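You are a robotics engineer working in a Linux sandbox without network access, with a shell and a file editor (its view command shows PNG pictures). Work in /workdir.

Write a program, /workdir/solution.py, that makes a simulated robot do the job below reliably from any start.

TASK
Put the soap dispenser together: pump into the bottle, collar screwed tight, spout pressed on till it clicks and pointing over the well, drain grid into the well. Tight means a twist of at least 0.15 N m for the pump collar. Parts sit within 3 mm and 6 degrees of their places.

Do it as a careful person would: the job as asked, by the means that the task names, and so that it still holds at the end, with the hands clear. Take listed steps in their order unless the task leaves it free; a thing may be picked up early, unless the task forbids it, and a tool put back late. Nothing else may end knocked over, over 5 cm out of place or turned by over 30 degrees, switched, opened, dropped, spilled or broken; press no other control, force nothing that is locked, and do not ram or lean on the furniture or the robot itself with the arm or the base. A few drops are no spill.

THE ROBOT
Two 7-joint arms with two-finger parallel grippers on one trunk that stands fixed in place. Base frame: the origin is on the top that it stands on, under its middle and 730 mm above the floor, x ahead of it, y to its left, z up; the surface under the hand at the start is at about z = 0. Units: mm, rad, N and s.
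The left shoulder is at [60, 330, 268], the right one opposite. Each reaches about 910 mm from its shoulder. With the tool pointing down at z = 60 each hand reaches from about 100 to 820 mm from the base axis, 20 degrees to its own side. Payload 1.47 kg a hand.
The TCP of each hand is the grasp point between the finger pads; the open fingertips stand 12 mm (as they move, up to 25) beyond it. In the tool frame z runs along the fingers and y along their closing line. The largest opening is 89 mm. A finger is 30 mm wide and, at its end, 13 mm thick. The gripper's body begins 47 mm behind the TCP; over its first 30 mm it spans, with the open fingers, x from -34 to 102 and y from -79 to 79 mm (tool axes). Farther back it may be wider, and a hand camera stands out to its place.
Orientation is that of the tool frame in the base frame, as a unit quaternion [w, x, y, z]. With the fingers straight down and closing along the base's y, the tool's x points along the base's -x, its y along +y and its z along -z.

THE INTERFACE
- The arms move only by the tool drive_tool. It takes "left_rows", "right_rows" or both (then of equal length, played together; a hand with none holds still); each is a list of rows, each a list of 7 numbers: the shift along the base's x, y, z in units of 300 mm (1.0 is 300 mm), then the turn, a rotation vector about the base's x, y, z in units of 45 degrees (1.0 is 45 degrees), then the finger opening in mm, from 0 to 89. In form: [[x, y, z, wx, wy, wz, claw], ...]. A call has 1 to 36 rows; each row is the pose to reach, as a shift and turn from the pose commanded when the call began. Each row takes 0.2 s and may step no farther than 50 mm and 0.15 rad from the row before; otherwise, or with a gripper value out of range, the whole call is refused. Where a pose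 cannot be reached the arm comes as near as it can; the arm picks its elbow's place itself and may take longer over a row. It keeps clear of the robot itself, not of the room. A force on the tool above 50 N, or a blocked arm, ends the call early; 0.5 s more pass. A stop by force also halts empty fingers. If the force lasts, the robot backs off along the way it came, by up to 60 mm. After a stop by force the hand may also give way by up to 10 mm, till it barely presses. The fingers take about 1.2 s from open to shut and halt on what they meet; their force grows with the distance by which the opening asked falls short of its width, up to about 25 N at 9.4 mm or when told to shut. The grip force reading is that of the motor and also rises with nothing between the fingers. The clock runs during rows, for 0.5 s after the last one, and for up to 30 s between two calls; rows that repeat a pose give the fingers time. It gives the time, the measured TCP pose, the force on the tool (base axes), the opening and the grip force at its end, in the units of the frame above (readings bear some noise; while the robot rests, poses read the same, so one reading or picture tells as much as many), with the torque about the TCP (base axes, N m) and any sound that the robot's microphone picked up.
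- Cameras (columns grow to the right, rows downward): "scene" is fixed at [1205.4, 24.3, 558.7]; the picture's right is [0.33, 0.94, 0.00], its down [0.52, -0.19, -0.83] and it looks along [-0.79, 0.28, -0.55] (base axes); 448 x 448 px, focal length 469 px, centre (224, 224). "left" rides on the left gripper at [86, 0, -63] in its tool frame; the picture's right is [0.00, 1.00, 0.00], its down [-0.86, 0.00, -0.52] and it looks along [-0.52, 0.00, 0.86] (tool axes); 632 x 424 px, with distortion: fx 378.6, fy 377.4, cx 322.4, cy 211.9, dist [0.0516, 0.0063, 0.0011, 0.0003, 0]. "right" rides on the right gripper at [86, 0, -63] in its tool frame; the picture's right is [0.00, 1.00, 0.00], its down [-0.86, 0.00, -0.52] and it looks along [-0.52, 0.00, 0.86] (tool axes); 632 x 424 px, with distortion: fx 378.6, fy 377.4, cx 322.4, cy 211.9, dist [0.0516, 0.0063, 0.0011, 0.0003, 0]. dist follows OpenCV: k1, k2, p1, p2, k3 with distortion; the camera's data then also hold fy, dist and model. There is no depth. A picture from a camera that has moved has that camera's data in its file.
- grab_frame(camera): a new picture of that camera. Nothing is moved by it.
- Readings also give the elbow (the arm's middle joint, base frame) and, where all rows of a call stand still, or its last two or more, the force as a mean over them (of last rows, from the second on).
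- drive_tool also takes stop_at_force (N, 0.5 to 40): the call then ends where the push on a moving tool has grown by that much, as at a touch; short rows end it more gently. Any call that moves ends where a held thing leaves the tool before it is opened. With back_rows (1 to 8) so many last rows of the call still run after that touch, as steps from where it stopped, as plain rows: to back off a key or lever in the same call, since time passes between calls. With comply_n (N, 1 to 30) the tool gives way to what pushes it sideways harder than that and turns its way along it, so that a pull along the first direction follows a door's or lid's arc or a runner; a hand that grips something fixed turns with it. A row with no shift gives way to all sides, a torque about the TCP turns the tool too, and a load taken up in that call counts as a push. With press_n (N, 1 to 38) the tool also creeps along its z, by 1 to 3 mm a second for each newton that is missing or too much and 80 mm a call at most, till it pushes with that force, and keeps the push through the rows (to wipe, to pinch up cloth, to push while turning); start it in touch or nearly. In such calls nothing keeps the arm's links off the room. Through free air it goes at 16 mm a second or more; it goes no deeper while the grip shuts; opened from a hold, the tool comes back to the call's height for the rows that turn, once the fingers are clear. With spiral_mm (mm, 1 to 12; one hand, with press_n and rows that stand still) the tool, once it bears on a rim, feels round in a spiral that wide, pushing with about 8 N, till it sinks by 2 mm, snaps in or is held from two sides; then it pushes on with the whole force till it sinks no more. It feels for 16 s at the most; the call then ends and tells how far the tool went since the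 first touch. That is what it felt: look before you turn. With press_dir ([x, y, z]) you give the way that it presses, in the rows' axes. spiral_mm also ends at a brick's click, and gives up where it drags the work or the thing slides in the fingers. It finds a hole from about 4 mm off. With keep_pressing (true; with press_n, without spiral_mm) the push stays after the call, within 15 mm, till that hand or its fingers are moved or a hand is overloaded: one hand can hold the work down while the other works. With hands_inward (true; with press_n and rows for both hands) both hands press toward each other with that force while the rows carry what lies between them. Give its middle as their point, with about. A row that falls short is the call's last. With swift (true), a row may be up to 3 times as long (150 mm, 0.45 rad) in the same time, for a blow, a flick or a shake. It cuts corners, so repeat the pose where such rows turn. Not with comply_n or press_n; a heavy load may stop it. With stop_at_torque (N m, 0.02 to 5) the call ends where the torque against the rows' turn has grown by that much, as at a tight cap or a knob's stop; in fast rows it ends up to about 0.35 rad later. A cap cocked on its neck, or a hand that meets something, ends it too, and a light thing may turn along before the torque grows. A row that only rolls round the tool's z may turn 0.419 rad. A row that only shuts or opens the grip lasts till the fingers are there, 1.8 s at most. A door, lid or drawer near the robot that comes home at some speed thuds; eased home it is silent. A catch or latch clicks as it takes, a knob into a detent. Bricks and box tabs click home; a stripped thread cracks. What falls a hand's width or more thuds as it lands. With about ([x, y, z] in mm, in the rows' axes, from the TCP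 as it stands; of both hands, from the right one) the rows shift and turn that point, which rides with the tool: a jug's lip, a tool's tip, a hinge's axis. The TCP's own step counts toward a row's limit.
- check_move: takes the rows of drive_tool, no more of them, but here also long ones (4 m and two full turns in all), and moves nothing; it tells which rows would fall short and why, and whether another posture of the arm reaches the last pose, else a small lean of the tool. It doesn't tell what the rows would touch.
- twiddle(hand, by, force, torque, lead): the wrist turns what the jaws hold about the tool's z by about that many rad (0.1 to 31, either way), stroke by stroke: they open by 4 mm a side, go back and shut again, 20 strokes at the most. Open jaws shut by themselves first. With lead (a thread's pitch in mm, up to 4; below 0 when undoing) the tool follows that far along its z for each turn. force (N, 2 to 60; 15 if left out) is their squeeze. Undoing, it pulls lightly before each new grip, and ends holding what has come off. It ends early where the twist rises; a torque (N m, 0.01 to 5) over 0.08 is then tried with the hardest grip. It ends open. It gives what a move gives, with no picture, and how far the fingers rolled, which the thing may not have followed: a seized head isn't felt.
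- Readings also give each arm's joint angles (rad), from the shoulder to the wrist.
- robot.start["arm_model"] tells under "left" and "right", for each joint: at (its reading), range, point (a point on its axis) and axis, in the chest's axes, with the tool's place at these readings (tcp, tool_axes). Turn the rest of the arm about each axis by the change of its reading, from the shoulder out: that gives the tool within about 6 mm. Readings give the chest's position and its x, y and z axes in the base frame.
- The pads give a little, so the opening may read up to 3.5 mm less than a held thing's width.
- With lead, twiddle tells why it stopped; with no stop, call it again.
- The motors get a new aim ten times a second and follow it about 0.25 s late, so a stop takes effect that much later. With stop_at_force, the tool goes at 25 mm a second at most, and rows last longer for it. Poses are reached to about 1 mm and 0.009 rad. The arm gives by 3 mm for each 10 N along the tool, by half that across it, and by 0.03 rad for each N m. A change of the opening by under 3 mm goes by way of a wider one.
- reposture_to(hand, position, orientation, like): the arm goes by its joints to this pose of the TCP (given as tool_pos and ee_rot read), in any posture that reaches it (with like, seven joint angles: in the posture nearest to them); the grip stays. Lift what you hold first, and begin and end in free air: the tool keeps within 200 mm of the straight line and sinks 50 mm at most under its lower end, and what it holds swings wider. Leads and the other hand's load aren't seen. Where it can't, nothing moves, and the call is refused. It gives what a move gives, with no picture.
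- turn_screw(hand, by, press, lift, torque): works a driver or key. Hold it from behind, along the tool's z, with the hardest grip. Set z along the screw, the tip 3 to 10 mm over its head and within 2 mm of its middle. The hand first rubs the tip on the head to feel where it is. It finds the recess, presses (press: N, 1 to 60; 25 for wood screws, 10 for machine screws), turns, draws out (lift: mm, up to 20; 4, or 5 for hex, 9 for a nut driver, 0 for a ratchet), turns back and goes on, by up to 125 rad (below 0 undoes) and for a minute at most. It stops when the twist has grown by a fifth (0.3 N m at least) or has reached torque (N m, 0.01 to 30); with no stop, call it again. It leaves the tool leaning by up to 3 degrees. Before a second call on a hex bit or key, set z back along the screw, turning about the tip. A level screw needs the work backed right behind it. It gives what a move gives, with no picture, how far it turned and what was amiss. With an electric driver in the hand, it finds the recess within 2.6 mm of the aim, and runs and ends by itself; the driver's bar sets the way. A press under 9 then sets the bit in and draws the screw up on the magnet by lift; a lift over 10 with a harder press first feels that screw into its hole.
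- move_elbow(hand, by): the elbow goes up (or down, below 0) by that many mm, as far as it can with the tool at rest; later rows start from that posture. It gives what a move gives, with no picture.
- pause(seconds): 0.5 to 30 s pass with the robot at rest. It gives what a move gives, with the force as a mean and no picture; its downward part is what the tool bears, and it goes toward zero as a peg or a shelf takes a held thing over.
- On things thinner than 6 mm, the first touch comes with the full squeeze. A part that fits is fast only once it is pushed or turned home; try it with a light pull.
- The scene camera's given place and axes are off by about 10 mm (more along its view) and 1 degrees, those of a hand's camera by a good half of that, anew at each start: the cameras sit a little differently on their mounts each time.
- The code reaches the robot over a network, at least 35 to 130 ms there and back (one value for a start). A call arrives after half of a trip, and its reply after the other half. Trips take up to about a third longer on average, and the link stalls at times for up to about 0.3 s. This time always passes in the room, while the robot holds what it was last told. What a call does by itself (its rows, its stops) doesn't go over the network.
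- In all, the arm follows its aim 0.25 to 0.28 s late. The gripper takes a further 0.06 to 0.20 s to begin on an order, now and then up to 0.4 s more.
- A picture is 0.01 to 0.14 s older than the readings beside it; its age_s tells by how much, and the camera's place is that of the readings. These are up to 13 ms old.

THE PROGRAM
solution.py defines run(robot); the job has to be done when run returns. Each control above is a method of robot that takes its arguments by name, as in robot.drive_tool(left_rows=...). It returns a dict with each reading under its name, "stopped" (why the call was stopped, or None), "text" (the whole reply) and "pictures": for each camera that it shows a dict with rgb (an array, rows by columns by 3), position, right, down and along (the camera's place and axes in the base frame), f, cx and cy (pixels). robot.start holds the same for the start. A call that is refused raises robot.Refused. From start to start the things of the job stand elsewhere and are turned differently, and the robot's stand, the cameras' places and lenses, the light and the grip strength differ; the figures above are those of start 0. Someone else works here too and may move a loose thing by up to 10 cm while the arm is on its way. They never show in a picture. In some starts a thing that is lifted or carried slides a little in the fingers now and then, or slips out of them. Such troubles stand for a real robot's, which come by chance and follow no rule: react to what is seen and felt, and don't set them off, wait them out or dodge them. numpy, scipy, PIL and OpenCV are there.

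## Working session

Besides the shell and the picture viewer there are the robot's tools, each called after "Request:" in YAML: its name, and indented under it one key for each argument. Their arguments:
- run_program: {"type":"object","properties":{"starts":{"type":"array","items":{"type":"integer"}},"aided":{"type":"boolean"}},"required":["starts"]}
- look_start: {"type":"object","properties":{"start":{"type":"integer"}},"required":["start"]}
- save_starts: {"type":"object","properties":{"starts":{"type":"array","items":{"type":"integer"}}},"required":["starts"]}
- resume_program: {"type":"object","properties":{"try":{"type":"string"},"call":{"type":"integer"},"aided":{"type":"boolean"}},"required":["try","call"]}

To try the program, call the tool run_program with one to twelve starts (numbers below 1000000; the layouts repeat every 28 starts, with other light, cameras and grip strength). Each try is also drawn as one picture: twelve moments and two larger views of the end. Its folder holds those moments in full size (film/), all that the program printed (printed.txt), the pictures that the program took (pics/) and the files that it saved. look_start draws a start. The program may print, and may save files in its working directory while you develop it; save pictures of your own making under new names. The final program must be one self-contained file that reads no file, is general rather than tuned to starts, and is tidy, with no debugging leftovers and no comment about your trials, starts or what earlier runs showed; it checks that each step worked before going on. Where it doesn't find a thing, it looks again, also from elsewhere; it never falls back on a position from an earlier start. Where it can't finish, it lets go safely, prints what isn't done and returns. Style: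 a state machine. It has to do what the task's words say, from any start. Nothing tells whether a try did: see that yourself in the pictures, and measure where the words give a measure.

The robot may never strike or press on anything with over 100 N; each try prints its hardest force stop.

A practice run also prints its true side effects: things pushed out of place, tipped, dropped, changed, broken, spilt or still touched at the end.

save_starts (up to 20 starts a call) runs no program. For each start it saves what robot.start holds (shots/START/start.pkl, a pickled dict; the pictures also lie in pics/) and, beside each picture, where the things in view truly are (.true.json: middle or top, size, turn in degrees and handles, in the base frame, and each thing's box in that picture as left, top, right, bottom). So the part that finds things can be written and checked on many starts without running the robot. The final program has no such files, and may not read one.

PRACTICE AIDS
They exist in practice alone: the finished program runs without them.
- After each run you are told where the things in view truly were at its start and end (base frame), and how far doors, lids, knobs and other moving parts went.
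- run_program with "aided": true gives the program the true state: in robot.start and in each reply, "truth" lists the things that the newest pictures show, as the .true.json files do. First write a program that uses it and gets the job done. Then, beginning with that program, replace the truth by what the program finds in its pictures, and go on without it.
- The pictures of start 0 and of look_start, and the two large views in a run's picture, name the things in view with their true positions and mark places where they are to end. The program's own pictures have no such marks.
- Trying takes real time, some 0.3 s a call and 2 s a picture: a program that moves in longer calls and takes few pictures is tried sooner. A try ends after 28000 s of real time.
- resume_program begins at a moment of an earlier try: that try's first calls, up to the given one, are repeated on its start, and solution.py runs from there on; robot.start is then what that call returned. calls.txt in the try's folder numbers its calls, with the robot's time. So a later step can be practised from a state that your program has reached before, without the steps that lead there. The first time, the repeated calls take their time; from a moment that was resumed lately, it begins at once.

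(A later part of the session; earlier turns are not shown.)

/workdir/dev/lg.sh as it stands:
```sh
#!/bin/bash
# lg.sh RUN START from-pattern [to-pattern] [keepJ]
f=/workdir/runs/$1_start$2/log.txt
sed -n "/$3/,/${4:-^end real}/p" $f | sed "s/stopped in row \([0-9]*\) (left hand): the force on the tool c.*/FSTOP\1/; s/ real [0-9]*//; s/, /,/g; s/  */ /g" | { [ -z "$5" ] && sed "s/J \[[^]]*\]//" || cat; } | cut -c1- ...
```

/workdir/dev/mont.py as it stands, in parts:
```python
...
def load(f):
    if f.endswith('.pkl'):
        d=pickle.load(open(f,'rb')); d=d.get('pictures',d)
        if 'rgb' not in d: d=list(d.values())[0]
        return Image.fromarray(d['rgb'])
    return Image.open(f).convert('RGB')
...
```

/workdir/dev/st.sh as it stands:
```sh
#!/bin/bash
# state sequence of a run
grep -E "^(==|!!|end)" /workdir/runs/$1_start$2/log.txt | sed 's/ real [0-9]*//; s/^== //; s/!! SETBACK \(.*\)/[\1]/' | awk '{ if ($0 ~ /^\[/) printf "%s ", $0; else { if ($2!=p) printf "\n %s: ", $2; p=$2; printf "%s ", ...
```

Request:
run_program:
  starts: [60,62]
  aided: true

```text
start 60: the program ran to its end; ended at 758 s after 223 calls; force stops 0; side effects: none; picture: runs/030_start60/film.png
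truly, at the start (base frame, mm): soap dispenser middle [605.0, 329.0, 53.0], turned 76.0 degrees; soap pump middle [636.0, 108.0, 73.0], turned 77.0 degrees; drain grid middle [750.0, 424.0, 17.0], turned 95.0 degrees; pump collar middle [649.0, 13.0, 9.0], turned 62.0 degrees; pump spout middle [735.0, 200.0, 12.0], turned 101.0 degrees; pump holder middle [636.0, 108.0, 48.0], turned 77.0 degrees; tea towel middle [452.0, -20.0, 3.0]; egg middle [418.0, 317.0, 26.0], turned 77.0 degrees; egg middle [418.0, 267.0, 26.0], turned 77.0 degrees; side plate middle [420.0, 300.0, 10.0], turned 90.0 degrees; mug middle [170.0, 220.0, 48.0], turned -130.0 degrees; measuring jug middle [200.0, -20.0, 73.0], turned -120.0 degrees
truly, at the end (base frame, mm): soap dispenser middle [605.0, 329.0, 53.0], turned 76.0 degrees; soap pump middle [591.0, 273.0, 82.0], turned 91.0 degrees; drain grid middle [750.0, 424.0, 17.0], turned 95.0 degrees; pump collar middle [649.0, 13.0, 9.0], turned 62.0 degrees; pump spout middle [735.0, 200.0, 12.0], turned 101.0 degrees; pump holder middle [636.0, 108.0, 48.0], turned 77.0 degrees; egg middle [418.0, 317.0, 26.0], turned 77.0 degrees; egg middle [418.0, 267.0, 26.0], turned 77.0 degrees; side plate middle [420.0, 300.0, 10.0], turned 90.0 degrees; tea towel middle [452.0, -20.0, 3.0]
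Setback: the arm was stopped: out of reach
Setback: the arm was stopped: out of reach
Setback: the arm was stopped: out of reach
Setback: the arm was stopped: out of reach
Setback: the arm was stopped: out of reach
Setback: the arm was stopped: out of reach
Setback: the arm was stopped: out of reach
Setback: the arm was stopped: out of reach
Setback: the arm was stopped: out of reach
Setback: the arm was stopped: out of reach
Setback: the arm was stopped: out of reach
Setback: the arm was stopped: out of reach
Setback: the arm was stopped: out of reach
Setback: the arm was stopped: out of reach
Setback: the arm was stopped: out of reach
Setback: the arm was stopped: out of reach
Setback: the arm was stopped: out of reach
Setback: the arm was stopped: out of reach
Not done: collar, spout, grid

start 62: the program ran to its end; ended at 577 s after 181 calls; force stops 0; side effects: none; picture: runs/030_start62/film.png
truly, at the start (base frame, mm): soap dispenser middle [626.0, 284.0, 53.0], turned 90.0 degrees; soap pump middle [657.0, 88.0, 73.0], turned 99.0 degrees; drain grid middle [743.0, 345.0, 17.0], turned 95.0 degrees; pump collar middle [729.0, 80.0, 9.0], turned 76.0 degrees; pump spout middle [743.0, 188.0, 12.0], turned 97.0 degrees; egg middle [418.0, 267.0, 26.0], turned 77.0 degrees; egg middle [418.0, 317.0, 26.0], turned 77.0 degrees; side plate middle [420.0, 300.0, 10.0], turned 90.0 degrees; spray bottle trigger middle [502.0, -341.0, 225.0], turned to -0.0 degrees (shut 0.0, open 20.0); tea towel middle [452.0, -20.0, 3.0]; mug middle [170.0, 220.0, 48.0], turned -130.0 degrees; pump holder middle [657.0, 88.0, 48.0], turned 99.0 degrees; measuring jug middle [200.0, -20.0, 73.0], turned -120.0 degrees; spray bottle middle [470.0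, -360.0, 135.0], turned -150.0 degrees
truly, at the end (base frame, mm): soap dispenser middle [626.0, 284.0, 53.0], turned 89.0 degrees; soap pump middle [625.0, 226.0, 81.0], turned 107.0 degrees; drain grid middle [627.0, 323.0, 25.0], turned 89.0 degrees; pump collar middle [625.0, 226.0, 102.0], turned 73.0 degrees; pump spout middle [626.0, 249.0, 150.0], turned 89.0 degrees; spray bottle trigger middle [502.0, -341.0, 225.0], turned to -0.0 degrees (shut 0.0, open 20.0); pump holder middle [658.0, 88.0, 48.0], turned 99.0 degrees; egg middle [418.0, 317.0, 26.0], turned 77.0 degrees; spray bottle middle [470.0, -360.0, 135.0], turned -150.0 degrees; egg middle [418.0, 267.0, 26.0], turned 77.0 degrees; side plate middle [420.0, 300.0, 10.0], turned 90.0 degrees
truly, parts that move: spray bottle trigger turns from 0 (shut) to 20 (open) degrees: -0 at the start, -0 to -0 on the way, -0 at the end
Setback: room had to be made for taking the collar
Setback: the collar is not where it was
```

```bash
cd /workdir; W=420 dev/lg.sh 030 60 "== survey collar" "XXXX" 1 | grep -v -E "look v|found|fit " | head -60; echo; dev/st.sh 030 62
```

```text
== survey collar
 #39 drive20 t116 [667.9 359.3 302.5] h-0.1 l21.9 F [0.14,0.36,0.19] Tz -0.01 gap 88.9 0.0 J [ 0.2 0.2 -0.3 1.8 0.1 0.8 -0.1] 
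 #41 drive12 t124 [669.2 99.5 303.3] h0.0 l21.9 F [-0.07,-0.45,-0.42] Tz -0.01 gap 88.9 0.1 J [ 0.5 0.3 -0.1 1.5 -0.1 0.9 0.5] 
 scores ['disp 0.93','hold 0.90','grid 0.99','coll 0.05','spou 0.81','disp 0.86','hold 0.94','grid 0.35','coll 1.00','spou 0.82'] 269
== pick collar
 #43 drive17 t132 [658.5 51.4 247.6] h-31.3 l7.7 F [-0.7,0.1,-0.3] Tz -0.03 gap 48.5 0.1 J [-0. 0.7 0.8 1.2 -0.6 1.3 0.2] ['left hand out of reach,approached as far as the arm can: row 9 (row 9: the arm would meet the other arm; short by 5.0 mm and 0.035 rad)']
!! SETBACK the arm was stopped: out of reach
== recover collar
 #44 drive3 t133 [658. 51.5 254.7] h-31.3 l7.7 F [0.9,-0.5,0.1] Tz -0.03 gap 48.5 0.1 J [-0. 0.7 0.8 1.2 -0.6 1.3 0.2] ['left hand out of reach,approached as far as the arm can: row 1 (row 1: the arm would meet the other arm; short by 4.0 mm and 0.0 rad)']
== survey collar
 #45 drive14 t137 [669. 360.1 304.4] h-0.2 l22.1 F [0.42,0.11,0.01] Tz 0.0 gap 88.4 0.1 J [-0.7 0.2 0.7 1.8 -0.2 0.8 0.1] 
 #47 drive12 t144 [668.8 99. 303.1] h-0.1 l22.0 F [0.01,-0.11,-0.02] Tz -0.01 gap 88.4 0.1 J [-0.2 0.4 0.7 1.5 -0.5 1. 0.7] 
 #49 drive11 t152 [615.9 313.4 219.8] h-14.2 l8.1 F [0.13,0.23,0.04] Tz 0.02 gap 88.4 0.0 J [-0.7 0.3 0.8 1.9 -0.2 1. -0.1] 
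 #51 drive20 t157 [607.2 331.3 221.5] h75.7 l8.1 F [0.06,0.16,0.14] Tz -0.01 gap 88.4 0.0 J [-0.4 0.3 0.6 1.8 -0.3 1.1 1.6] 
 scores ['disp 0.90','hold 0.92','grid 0.99','coll 0.06','spou 0.80','disp 0.88','hold 0.93','grid 0.40','coll 1.00','spou 0.82','disp 0.78','disp 0.79'] 277
== pick collar
 #53 drive30 t166 [644.1 55.5 204.3] h-53.7 l-4.0 F [1.1,-0.6,-0.5] Tz 0.02 gap 48.3 0.0 J [ 0. 0.9 0.9 1.1 -0.7 1.5 -0.2] ['left hand out of reach,approached as far as the arm can: row 25 (row 25: the arm would meet the other arm; short by 12.0 mm and 0.105 rad)']
!! SETBACK the arm was stopped: out of reach
== recover collar
 #54 drive6 t170 [643. 55.6 260.1] h-53.7 l-4.0 F [-0.03,-0.12,0.28] Tz 0.01 gap 48.3 0.0 J [ 0. 0.9 1. 0.9 -0.8 1.7 -0.2] 
== survey collar
 #55 drive16 t174 [666.9 362.2 303.4] h-0.4 l22.3 F [-0.07,0.04,0.04] Tz 0.0 gap 88.0 0.0 J [-1.1 0.4 1.2 1.8 -0.4 0.9 0.2] 
 #57 repos t181 [667.6 359.7 303.5] h-0.0 l21.9 F [-0.1,0.1,0.5] Tz -0.02 gap 88.0 0.0 J [ 0.1 0.2 -0.2 1.8 0.1 0.8 -0.1] 
 #58 drive12 t184 [668.4 100. 301.2] h0.0 l21.9 F [0.37,-0.47,-0.08] Tz -0.02 gap 88.0 0.0 J [ 0.4 0.3 -0. 1.5 -0.2 0.9 0.5] 
 #60 drive11 t191 [615.4 315.5 221.4] h-14.2 l8.0 F [-0.16,0.03,-0.02] Tz -0.02 gap 88.0 0.0 J [ 0.1 0.2 -0.1 1.9 0.1 1. -0.3] 
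 #62 drive20 t196 [605.1 332.6 220.8] h75.9 l8.3 F [-0.33,0.31,-0.11] Tz 0.05 gap 88.0 0.1 J [ 0.3 0.2 -0.3 1.8 -0.1 1.1 1.4] 
 scores ['disp 0.91','hold 0.90','grid 1.00','coll 0.13','spou 0.85','disp 0.85','hold 0.94','grid 0.41','coll 1.00','spou 0.77','disp 0.97'] 278
== pick collar
 #64 drive32 t206 [643.3 48. 203. ] h-71.3 l-4.1 F [-0.5,-0.3,-0.7] Tz 0.01 gap 48.3 0.0 J [-0.1 1.2 1.6 1. -1.3 1.8 -0.3] ['left hand out of reach,approached as far as the arm can: row 27 (row 27: the arm would meet the other arm; short by 6.0 mm and 0.052 rad)']
!! SETBACK the arm was stopped: out of reach
== recover collar
 #65 drive6 t207 [643.2 48. 203.1] h-71.1 l-4.1 F [-0.1,-0.9,0.0] Tz 0.03 gap 48.3 0.0 J [-0.1 1.2 1.6 1. -1.3 1.8 -0.3] ['left hand out of reach,approached as far as the arm can: row 1 (row 1: the arm would meet the other arm; short by 14.0 mm and 0.0 rad)']
== survey collar
 #66 drive19 t212 [667.4 359.6 302. ] h-0.1 l22.1 F [-0.2,0.05,0.07] Tz -0.02 gap 88.3 0.0 J [-1.1 1.2 1.9 1.7 -1.3 1.5 0.6] 
 #68 repos t220 [667.8 360.1 303.3] h-0.2 l21.9 F [-0.6,0.4,-1.4] Tz -0.02 gap 88.3 0.0 J [ 0.1 0.2 -0.2 1.8 0.1 0.8 -0.1] 
 #69 drive12 t223 [668. 100. 304.8] h-0.1 l21.9 F [0.08,-0.12,0.17] Tz 0.01 gap 88.3 0.0 J [ 0.4 0.3 -0. 1.5 -0.2 0.9 0.5] 
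 #71 drive11 t230 [615. 315.3 224. ] h-14.1 l8.2 F [-0.15,0.75,0.2] Tz -0.02 gap 88.3 0.1 J [ 0.1 0.2 -0.1 1.9 0.1 1. -0.3] 
 #73 drive20 t235 [605. 332.8 222.2] h75.8 l8.0 F [-0.17,0.21,-0.03] Tz 0.0 gap 88.3 0.0 J [ 0.3 0.2 -0.3 1.8 -0.1 1.1 1.4] 
 scores ['disp 0.95','hold 0.91','grid 1.00','coll 0.05','spou 0.85','disp 0.85','hold 0.93','grid 0.37','coll 1.00','spou 0.80','disp 0.96'] 282
== pick collar
 #75 drive30 t246 [640.7 53.2 203.3] h-88.8 l-4.4 F [0.9,-0.2,0.3] Tz 0.05 gap 48.5 0.0 J [-0.2 1.1 1.4 1.1 -1.2 1.7 -0.6] ['left hand out of reach,approached as far as the arm can: row 30 (row 30: the arm would meet the other arm; short by 5.0 mm and 0.052 rad)']
!! SETBACK the arm was stopped: out of reach
== recover collar
 #76 drive6 t246 [641. 52.9 203. ] h-88.6 l-4.3 F [-0.3,-0.2,-0.8] Tz -0.03 gap 48.5 0.0 J [-0.2 1.1 1.4 1.1 -1.2 1.7 -0.6] ['left hand out of reach,approached as far as the arm can: row 1 (row 1: the arm would meet the other arm; short by 14.0 mm and 0.0 rad)']
== survey collar
 #77 drive22 t252 [668. 361.3 305.1] h0.0 l22.0 F [0.18,0.36,0.12] Tz -0.02 gap 88.6 0.0 J [-1.2 0.9 1.7 1.7 -1.1 1.3 0.6] 
 #79 repos t259 [668. 359.7 303.5] h-0.0 l21.9 F [-0.3,-0.3,-0.2] Tz 0.02 gap 88.6 0.1 J [ 0.1 0.2 -0.2 1.8 0.1 0.8 -0.1] 
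 #80 drive12 t262 [668.6 98.8 304.7] h0.0 l21.9 F [0.32,-0.19,-0.04] Tz -0.02 gap 88.6 0.1 J [ 0.4 0.3 -0.1 1.5 -0.2 0.9 0.5] 
 #82 drive11 t270 [615.9 315. 220.4] h-14.1 l8.0 F [-0.13,0.53,-0.22] Tz -0.02 gap 88.6 0.2 J [ 0.1 0.2 -0.1 1.9 0.1 1. -0.3] 
 #84 drive20 t275 [606.3 332.7 220.6] h75.9 l8.0 F [-0.01,0.15,-0.18] Tz 0.02 gap 88.6 0.0 J [ 0.3 0.2 -0.3 1.8 -0.1 1.1 1.4] 
 scores ['disp 0.92','hold 0.91','grid 0.99','coll 0.08','spou 0.81','disp 0.82','hold 0.93','grid 0.40','coll 1.00','spou 0.82','disp 0.91'] 284
== pick collar
 #86 drive14 t281 [635.2 75.8 204.1] h54.8 l7.9 F [0.1,-0.6,-0.7] Tz 0.0 gap 48.7 0.1 J [-0.3 1. 1.4 1.3 -1.2 1.6 1.9] ['left hand out of reach,approached as far as the arm can: row 10 (row 10: the arm would meet the other arm; short by 10.0 mm and 0.017 rad)']
!! SETBACK the arm was stopped: out of reach
== recover collar
 #87 drive6 t282 [635.1 76.8 204.2] h54.9 l7.9 F [-0.8,0.6,-0.3] Tz -0.02 gap 48.7 0.1 J [-0.3 1. 1.4 1.3 -1.2 1.6 1.9] ['left hand out of reach,approached as far as the arm can: row 1 (row 1: the arm would meet the other arm; short by 14.0 mm and 0.0 rad)']
== survey collar
 #88 drive16 t287 [667.6 360.2 305.6] h-0.2 l21.9 F [0.0,-0.05,-0.17] Tz -0.03 gap 88.3 0.1 J [-1.2 1.1 1.8 1.7 -1.3 1.4 0.6] 
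 #90 repos t294 [667.8 360.2 303.5] h0.1 l22.0 F [0.0,0.4,0.3] Tz 0.0 gap 88.3 0.1 J [ 0.1 0.2 -0.2 1.8 0.1 0.8 -0.1] 
 #91 drive12 t298 [669.1 98.6 304. ] h0.1 l22.0 F [-0.04,-0.18,-0.08] Tz 0.01 gap 88.3 0.0 J [ 0.4 0.3 -0. 1.5 -0.2 0.9 0.5] 


 pump: prepare calibrate survey pick carry align insert release inspect 
 collar: survey pick make_room [room had to be made for taking the collar] recover survey pick [the collar is not where it was] recover survey pick carry align insert release inspect screw inspect 
 spout: survey pick carry align insert release inspect 
 grid: survey pick carry align insert release inspect 
 : tidy survey tidy finish end 
```

```bash
cd /workdir; head -5 runs/030_start60/log.txt | cut -c1-900; cat runs/030_start60/pics/000_right.json | head -40 | tr -d '\n '; echo; python - <<'EOF'
import pickle,glob
d=pickle.load(open(sorted(glob.glob('/workdir/runs/030_start60/v01*'))[0],'rb'))
print(d['rep']['text'])
for f in sorted(glob.glob('/workdir/runs/02[2-8]_start*/v01*.pkl')):
    r=pickle.load(open(f,'rb'))['rep']; print(f.split('/')[-2], r['right_tool_pos'], r['right_joint angles'], r['right_elbow'])
EOF
```

```text
== prepare pump real 0
  #1 drive t2 [436.6 398.7 319. ] h-179.9 l-0.0 F [0.3, -0.2, 0.4] Tz 0.0 gap 88.6 0.1 J [-0.5 -0.3  0.3  2.1  0.1  1.4  2.9]  ['right hand out of reach, approached as far as the arm can: row 6 (row 6: the arm is stretched; short by 7.0 mm and 0.0 rad)']
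  #2 repos t6 [667.7 360.2 303.2] h-0.4 l22.0 F [0.1, 0.3, -0.2] Tz -0.01 gap 88.6 0.2 J [ 0.1  0.2 -0.2  1.8  0.1  0.8 -0.1]  
== calibrate pump real 4
  #3 drive4 t8 [667.6 360.1 303.3] h-0.2 l22.0 F [-0.08, 0.11, 0.36] Tz 0.02 gap 88.6 0.1 J [ 0.1  0.2 -0.2  1.8  0.1  0.8 -0.1]  
{"position":[491.0,-57.0,322.3],"right":[-0.0,1.0,-0.0018],"down":[0.856,0.0009,0.5169],"along":[0.5169,-0.0015,-0.856],"f":378.6,"cx":322.4,"cy":211.9,"fy":377.4,"dist":[0.0516,0.0063,0.0011,0.0003,0],"model":"radial","age_s":0.027}
time: 7.9
left_tool_pos: [667.6, 360.1, 303.3]
left_ee_rot: [0.0, 0.982, -0.002, 0.191]
left_contact_force: [-0.4, 0.1, 0.7]
left_mean force: [-0.08, 0.11, 0.36]
left_ft_torque: [0.01, 0.02, 0.02]
left_finger_gap: 88.6
left_gripper_force: 0.1
left_joint angles: [0.11, 0.157, -0.18, 1.768, 0.07, 0.836, -0.101]
left_elbow: [159.0, 329.2, 551.7]
right_tool_pos: [577.9, -57.8, 423.4]
right_ee_rot: [0.0, -0.001, 1.0, 0.0]
right_contact_force: [0.1, 0.5, 0.5]
right_mean force: [-0.04, 0.2, -0.03]
right_ft_torque: [-0.03, 0.01, 0.0]
right_finger_gap: 89.0
right_gripper_force: 0.1
right_joint angles: [0.387, 0.759, 0.445, 0.361, -0.34, 2.047, -2.583]
right_elbow: [269.2, -218.5, 448.5]
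left joints allow a turn about the tool's z of: [2.967, -3.142]
chest position: [0.0, -0.1, 268.1]
chest axes: [[1.0, 0.0, 0.0], [0.0, 1.0, 0.0], [0.0, 0.0, 1.0]]
022_start12 [380.3, -230.1, 421.3] [0.531, -0.435, -0.161, 1.897, -0.068, 1.676, -2.765] [-4.6, -373.9, 555.0]
022_start13 [381.0, -229.8, 420.0] [0.0, -0.44, 0.215, 1.899, 0.091, 1.672, -2.939] [-17.9, -319.9, 552.8]
022_start14 [379.7, -230.4, 421.0] [0.286, -0.429, 0.01, 1.901, 0.005, 1.67, -2.845] [-12.3, -352.1, 557.3]
022_start15 [379.6, -230.0, 419.7] [0.281, -0.429, 0.016, 1.904, 0.007, 1.669, -2.847] [-12.2, -348.9, 553.8]
022_start16 [382.0, -228.7, 420.4] [-0.073, -0.442, 0.265, 1.894, 0.113, 1.676, -2.962] [-15.3, -309.5, 553.0]
022_start17 [380.8, -230.1, 419.9] [0.284, -0.426, 0.012, 1.901, 0.005, 1.669, -2.847] [-10.2, -351.6, 555.7]
022_start18 [381.3, -229.4, 419.0] [0.377, -0.426, -0.052, 1.902, -0.021, 1.665, -2.813] [-5.4, -356.8, 553.4]
022_start19 [380.0, -229.6, 419.4] [-0.08, -0.452, 0.267, 1.902, 0.117, 1.676, -2.967] [-21.1, -308.0, 553.7]
022_start20 [380.5, -229.8, 420.5] [0.283, -0.428, 0.014, 1.899, 0.005, 1.669, -2.845] [-11.9, -351.1, 554.5]
022_start21 [379.6, -230.6, 421.1] [0.387, -0.431, -0.059, 1.899, -0.024, 1.672, -2.813] [-9.3, -359.8, 555.4]
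022_start22 [434.8, -471.5, 337.7] [-1.129, -0.344, 0.639, 1.995, 0.204, 1.429, 2.594] [62.0, -265.4, 556.8]
022_start23 [382.4, -229.9, 420.9] [0.632, -0.436, -0.234, 1.892, -0.098, 1.676, -2.731] [4.1, -386.9, 556.7]
023_start14 [379.8, -230.2, 420.9] [0.288, -0.429, 0.01, 1.901, 0.005, 1.67, -2.845] [-9.1, -349.6, 556.2]
024_start24 [330.4, -480.6, 429.9] [0.747, -0.794, -0.661, 1.887, -0.482, 1.894, -3.06] [-48.2, -474.7, 502.3]
024_start25 [330.0, -478.6, 429.1] [0.735, -0.792, -0.654, 1.894, -0.475, 1.888, -3.061] [-52.9, -474.8, 502.5]
024_start26 [330.3, -478.1, 429.1] [0.733, -0.789, -0.654, 1.892, -0.471, 1.887, -3.061] [-50.7, -471.4, 500.1]
024_start27 [329.4, -480.0, 430.4] [0.965, -0.925, -0.689, 1.866, -0.592, 1.997, -2.909] [-29.8, -518.1, 476.7]
025_start2 [328.6, -478.3, 429.6] [0.733, -0.796, -0.653, 1.894, -0.475, 1.892, -3.06] [-49.0, -472.3, 503.8]
025_start7 [329.5, -478.8, 429.8] [0.958, -0.922, -0.688, 1.871, -0.586, 1.993, -2.911] [-33.4, -520.8, 479.4]
026_start24 [330.1, -480.5, 429.9] [0.747, -0.796, -0.661, 1.887, -0.482, 1.894, -3.058] [-51.7, -477.0, 502.5]
026_start26 [330.5, -478.2, 429.2] [0.737, -0.791, -0.656, 1.894, -0.475, 1.887, -3.06] [-49.7, -475.6, 506.3]
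026_start27 [329.4, -480.5, 430.8] [0.965, -0.923, -0.689, 1.864, -0.592, 1.998, -2.909] [-31.0, -521.5, 477.3]
026_start3 [330.2, -479.9, 429.4] [0.742, -0.794, -0.66, 1.89, -0.478, 1.892, -3.06] [-51.3, -475.5, 502.2]
027_start28 [330.5, -480.7, 429.3] [0.742, -0.792, -0.661, 1.888, -0.48, 1.89, -3.063] [-48.4, -473.5, 501.9]
027_start29 [329.3, -481.1, 429.7] [0.745, -0.798, -0.661, 1.888, -0.483, 1.895, -3.06] [-53.3, -479.0, 502.7]
027_start30 [330.3, -479.3, 429.4] [0.735, -0.791, -0.656, 1.892, -0.475, 1.887, -3.063] [-53.7, -475.8, 506.4]
027_start31 [331.0, -479.6, 429.9] [0.744, -0.791, -0.661, 1.887, -0.478, 1.89, -3.06] [-49.2, -472.9, 507.2]
027_start32 [329.9, -479.5, 429.5] [0.955, -0.918, -0.689, 1.871, -0.586, 1.99, -2.916] [-34.2, -520.6, 478.0]
027_start33 [330.0, -479.6, 429.9] [0.74, -0.792, -0.658, 1.888, -0.478, 1.892, -3.06] [-52.5, -474.6, 502.0]
027_start34 [329.7, -479.7, 429.6] [0.972, -0.93, -0.689, 1.869, -0.595, 2.0, -2.902] [-33.3, -523.7, 475.9]
027_start35 [328.3, -479.9, 429.7] [0.974, -0.935, -0.688, 1.869, -0.597, 2.004, -2.899] [-31.3, -525.2, 474.9]
027_start36 [330.5, -478.6, 429.8] [0.737, -0.789, -0.656, 1.89, -0.473, 1.888, -3.061] [-51.4, -476.6, 504.5]
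027_start37 [330.0, -479.5, 430.1] [0.742, -0.792, -0.658, 1.888, -0.478, 1.892, -3.06] [-50.8, -476.7, 505.5]
027_start38 [332.2, -480.3, 430.9] [0.974, -0.92, -0.696, 1.859, -0.595, 1.997, -2.909] [-31.6, -520.5, 476.8]
027_start39 [331.1, -481.5, 431.5] [0.813, -0.824, -0.679, 1.871, -0.513, 1.923, -3.021] [-46.2, -488.1, 495.2]
028_start40 [329.0, -479.7, 428.3] [0.974, -0.935, -0.689, 1.874, -0.599, 2.0, -2.899] [-31.2, -525.8, 474.4]
028_start41 [330.2, -480.3, 429.7] [0.744, -0.794, -0.661, 1.888, -0.48, 1.892, -3.061] [-50.3, -474.6, 502.1]
028_start42 [330.6, -479.5, 430.1] [0.742, -0.791, -0.66, 1.887, -0.476, 1.892, -3.06] [-53.4, -475.5, 502.9]
028_start43 [330.8, -479.8, 430.7] [0.745, -0.791, -0.661, 1.883, -0.478, 1.894, -3.06] [-49.6, -474.5, 502.0]
028_start44 [329.4, -479.6, 428.8] [0.738, -0.798, -0.658, 1.895, -0.478, 1.89, -3.06] [-52.5, -473.3, 502.5]
028_start45 [329.0, -479.8, 428.9] [0.737, -0.796, -0.656, 1.894, -0.478, 1.892, -3.061] [-56.8, -476.2, 504.8]
028_start46 [330.4, -480.5, 430.8] [0.747, -0.792, -0.661, 1.881, -0.48, 1.895, -3.061] [-48.0, -476.2, 504.7]
028_start47 [328.8, -478.9, 430.7] [0.738, -0.794, -0.654, 1.888, -0.476, 1.895, -3.06] [-50.3, -473.2, 504.7]
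028_start48 [329.9, -480.3, 430.0] [0.976, -0.93, -0.691, 1.866, -0.597, 2.002, -2.902] [-31.2, -521.9, 474.1]
028_start49 [330.5, -479.3, 430.3] [0.96, -0.918, -0.691, 1.866, -0.588, 1.991, -2.913] [-32.8, -521.1, 476.6]
028_start50 [328.9, -481.0, 430.5] [0.744, -0.798, -0.66, 1.887, -0.482, 1.897, -3.061] [-51.7, -473.1, 501.1]
028_start51 [329.3, -480.8, 431.6] [0.747, -0.794, -0.66, 1.881, -0.48, 1.899, -3.061] [-49.1, -476.4, 503.6]
```

Request:
look_start:
  start: 60

```text
time: 0.0
left_tool_pos: [436.6, 398.8, 319.0]
left_ee_rot: [0.0, 0.0, 1.0, 0.0]
left_contact_force: [1.1, -0.3, 0.8]
left_ft_torque: [0.03, -0.01, 0.0]
left_finger_gap: 88.6
left_gripper_force: 0.1
left_joint angles: [-0.48, -0.339, 0.251, 2.108, 0.086, 1.361, 2.883]
left_elbow: [21.3, 297.0, 559.4]
right_tool_pos: [578.6, -57.4, 259.4]
right_ee_rot: [0.0, 0.0, 1.0, 0.0]
right_contact_force: [-0.4, 0.6, 0.4]
right_ft_torque: [-0.01, 0.01, 0.0]
right_finger_gap: 89.0
right_gripper_force: 0.1
right_joint angles: [0.077, 0.431, 0.527, 1.442, -0.218, 1.328, -2.524]
right_elbow: [220.1, -290.6, 515.1]
chest position: [0.0, -0.1, 268.1]
chest axes: [[1.0, 0.0004, 0.0], [-0.0004, 1.0, 0.0], [0.0, 0.0, 1.0]]
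pictures: runs/031_start60/pics/000_scene.png, runs/031_start60/pics/000_right.png, runs/031_start60/pics/000_left.png
```

Request:
save_starts:
  starts: [2000,2001,2002,2003,2004,2005,2006,2007,2008,2009,2010,2011,2012,2013,2014,2015,2016,2017,2018,2019]

```text
shots/2000: start.pkl, pics/000_scene.true.json, pics/000_right.true.json, pics/000_left.true.json
shots/2001: start.pkl, pics/000_scene.true.json, pics/000_right.true.json, pics/000_left.true.json
shots/2002: start.pkl, pics/000_scene.true.json, pics/000_right.true.json, pics/000_left.true.json
shots/2003: start.pkl, pics/000_scene.true.json, pics/000_right.true.json, pics/000_left.true.json
shots/2004: start.pkl, pics/000_scene.true.json, pics/000_right.true.json, pics/000_left.true.json
shots/2005: start.pkl, pics/000_scene.true.json, pics/000_right.true.json, pics/000_left.true.json
shots/2006: start.pkl, pics/000_scene.true.json, pics/000_right.true.json, pics/000_left.true.json
shots/2007: start.pkl, pics/000_scene.true.json, pics/000_right.true.json, pics/000_left.true.json
shots/2008: start.pkl, pics/000_scene.true.json, pics/000_right.true.json, pics/000_left.true.json
shots/2009: start.pkl, pics/000_scene.true.json, pics/000_right.true.json, pics/000_left.true.json
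shots/2010: start.pkl, pics/000_scene.true.json, pics/000_right.true.json, pics/000_left.true.json
shots/2011: start.pkl, pics/000_scene.true.json, pics/000_right.true.json, pics/000_left.true.json
shots/2012: start.pkl, pics/000_scene.true.json, pics/000_right.true.json, pics/000_left.true.json
shots/2013: start.pkl, pics/000_scene.true.json, pics/000_right.true.json, pics/000_left.true.json
shots/2014: start.pkl, pics/000_scene.true.json, pics/000_right.true.json, pics/000_left.true.json
shots/2015: start.pkl, pics/000_scene.true.json, pics/000_right.true.json, pics/000_left.true.json
shots/2016: start.pkl, pics/000_scene.true.json, pics/000_right.true.json, pics/000_left.true.json
shots/2017: start.pkl, pics/000_scene.true.json, pics/000_right.true.json, pics/000_left.true.json
shots/2018: start.pkl, pics/000_scene.true.json, pics/000_right.true.json, pics/000_left.true.json
shots/2019: start.pkl, pics/000_scene.true.json, pics/000_right.true.json, pics/000_left.true.json
```

```bash
cd /workdir; ls shots | tr '\n' ' '; python - <<'EOF'
import pickle,glob,json,numpy as np
np.set_printoptions(precision=2,suppress=True,linewidth=200)
rows={}
for f in glob.glob('shots/*/start.pkl'):
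    d=pickle.load(open(f,'rb')); rows[int(f.split('/')[1])]=(d['left_tool_pos'],d['right_tool_pos'],d['left_joint angles'][6],d['right_joint angles'][6],d['left_ee_rot'],d['right_ee_rot'])
for f in glob.glob('runs/02[7-9]_start*/pics/000_right.json'):
    s=int(f.split('/')[1].split('start')[1]); r=np.array(json.load(open(f))['position'])+(86,0,-63); l=np.array(json.load(open(f.replace('right','left')))['position'])+(86,0,-63)
    rows.setdefault(s,(l,r,0,0,'',''))
L=np.array([r[0] for r in rows.values()]); R=np.array([r[1] for r in rows.values()])
print(len(L)); print('left',L.min(0),L.max(0)); print('right',R.min(0),R.max(0))
print('right y sorted',np.sort(R[:,1]).round()); print('left y sorted',np.sort(L[:,1]).round())
for s,r in sorted(rows.items()):
    if r[1][1]<-200 or r[1][0]>540 or r[0][1]<150: print(s,np.round(r[0]),np.round(r[1]),r[2],r[3])
print({(tuple(np.round(r[4],1)),tuple(np.round(r[5],1))) for r in rows.values() if r[4]!=''})
print([j['range'] for j in d['arm_model']['right']['joints']] if 'joints' in d['arm_model']['right'] else d['arm_model']['right'])
EOF
```

```text
0 1 10 11 12 13 14 15 16 17 18 19 2 20 2000 2001 2002 2003 2004 2005 2006 2007 2008 2009 2010 2011 2012 2013 2014 2015 2016 2017 2018 2019 21 22 23 24 25 26 27 3 4 5 6 7 8 9 84
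left [241.3 268.7 252.1] [509.1 687.1 362.2]
right [ 385.1 -471.5  253.7] [577.   31.3 361.3]
right y sorted [-472.  -88.  -86.  -86.  -77.  -71.  -66.  -63.  -62.  -62.  -61.  -61.  -60.  -60.  -57.  -57.  -56.  -53.  -51.  -49.  -44.  -43.  -42.  -40.  -40.  -40.  -39.  -39.  -38.  -38.  -38.  -35.  -34.
  -34.  -34.  -33.  -33.  -32.  -32.  -31.  -31.  -30.  -30.  -28.  -28.  -27.  -26.  -26.  -26.  -25.  -25.  -25.  -24.  -23.  -21.  -20.  -20.  -19.  -18.  -17.  -15.  -14.  -14.  -13.  -10.   -8.
   -7.   -6.   -1.   -0.    5.    5.    9.   10.   12.   12.   13.   20.   20.   23.   23.   24.   27.   31.]
left y sorted [269. 270. 276. 278. 278. 278. 284. 287. 288. 288. 289. 291. 294. 297. 300. 300. 303. 303. 305. 306. 308. 312. 313. 324. 326. 337. 341. 342. 345. 346. 346. 347. 349. 349. 349. 350. 350. 353. 359.
 360. 364. 368. 369. 373. 375. 376. 382. 396. 398. 400. 402. 404. 404. 406. 408. 411. 414. 414. 416. 416. 417. 418. 420. 420. 421. 423. 424. 424. 429. 429. 432. 432. 436. 446. 455. 455. 456. 471.
 478. 483. 679. 681. 683. 687.]
5 [486. 406. 273.] [552. -34. 256.] 2.878 -2.475
22 [460. 429. 358.] [ 435. -472.  338.] 2.724 2.594
33 [428. 326. 268.] [564. -57. 260.] 0 0
51 [403. 408. 339.] [555. -88. 348.] 0 0
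59 [407. 345. 291.] [545. -26. 269.] 0 0
60 [436. 398. 320.] [577. -57. 259.] 0 0
2016 [350. 303. 348.] [545. -42. 261.] -2.59 -2.506
{((np.float64(0.0), np.float64(0.0), np.float64(1.0), np.float64(0.0)), (np.float64(0.0), np.float64(0.0), np.float64(1.0), np.float64(0.0)))}
{'at': [0.46077, 0.14469, 0.24487, 1.64794, -0.03595, 1.35333, -2.43055], 'range': [[-3.05433, 3.05433], [-2.02458, 2.05949], [-3.05433, 3.05433], [-0.05236, 3.15905], [-3.05433, 3.05433], [-1.65806, 3.10669], [-3.05433, 3.05433]], 'point': [[60.0, -330.0, 0.0], [60.0, -330.0, 0.0], [97.8, -311.2, 290.0], [137.3, -277.4, 282.6], [405.2, -50.4, 284.4], [405.2, -50.4, 284.4], [462.8, -0.8, 187.4]], 'axis': [[0.0, 0.0, 1.0], [-0.4447, 0.8957, 0.0], [0.1292, 0.0641, 0.9896], [-0.6463, 0.7623, 0.035], [0.7399, 0.6372, -0.2157], [-0.6526, 0.7577, -0.0001], [0.0001, 0.0, -1.0]], 'slides': [False, False, False, False, False, False, False], 'tcp': [462.8, -0.8, 37.6], 'tool_axes': [[-1.0, 0.0, -0.0001], [0.0, 1.0, 0.0], [0.0001, 0.0, -1.0]]}
```

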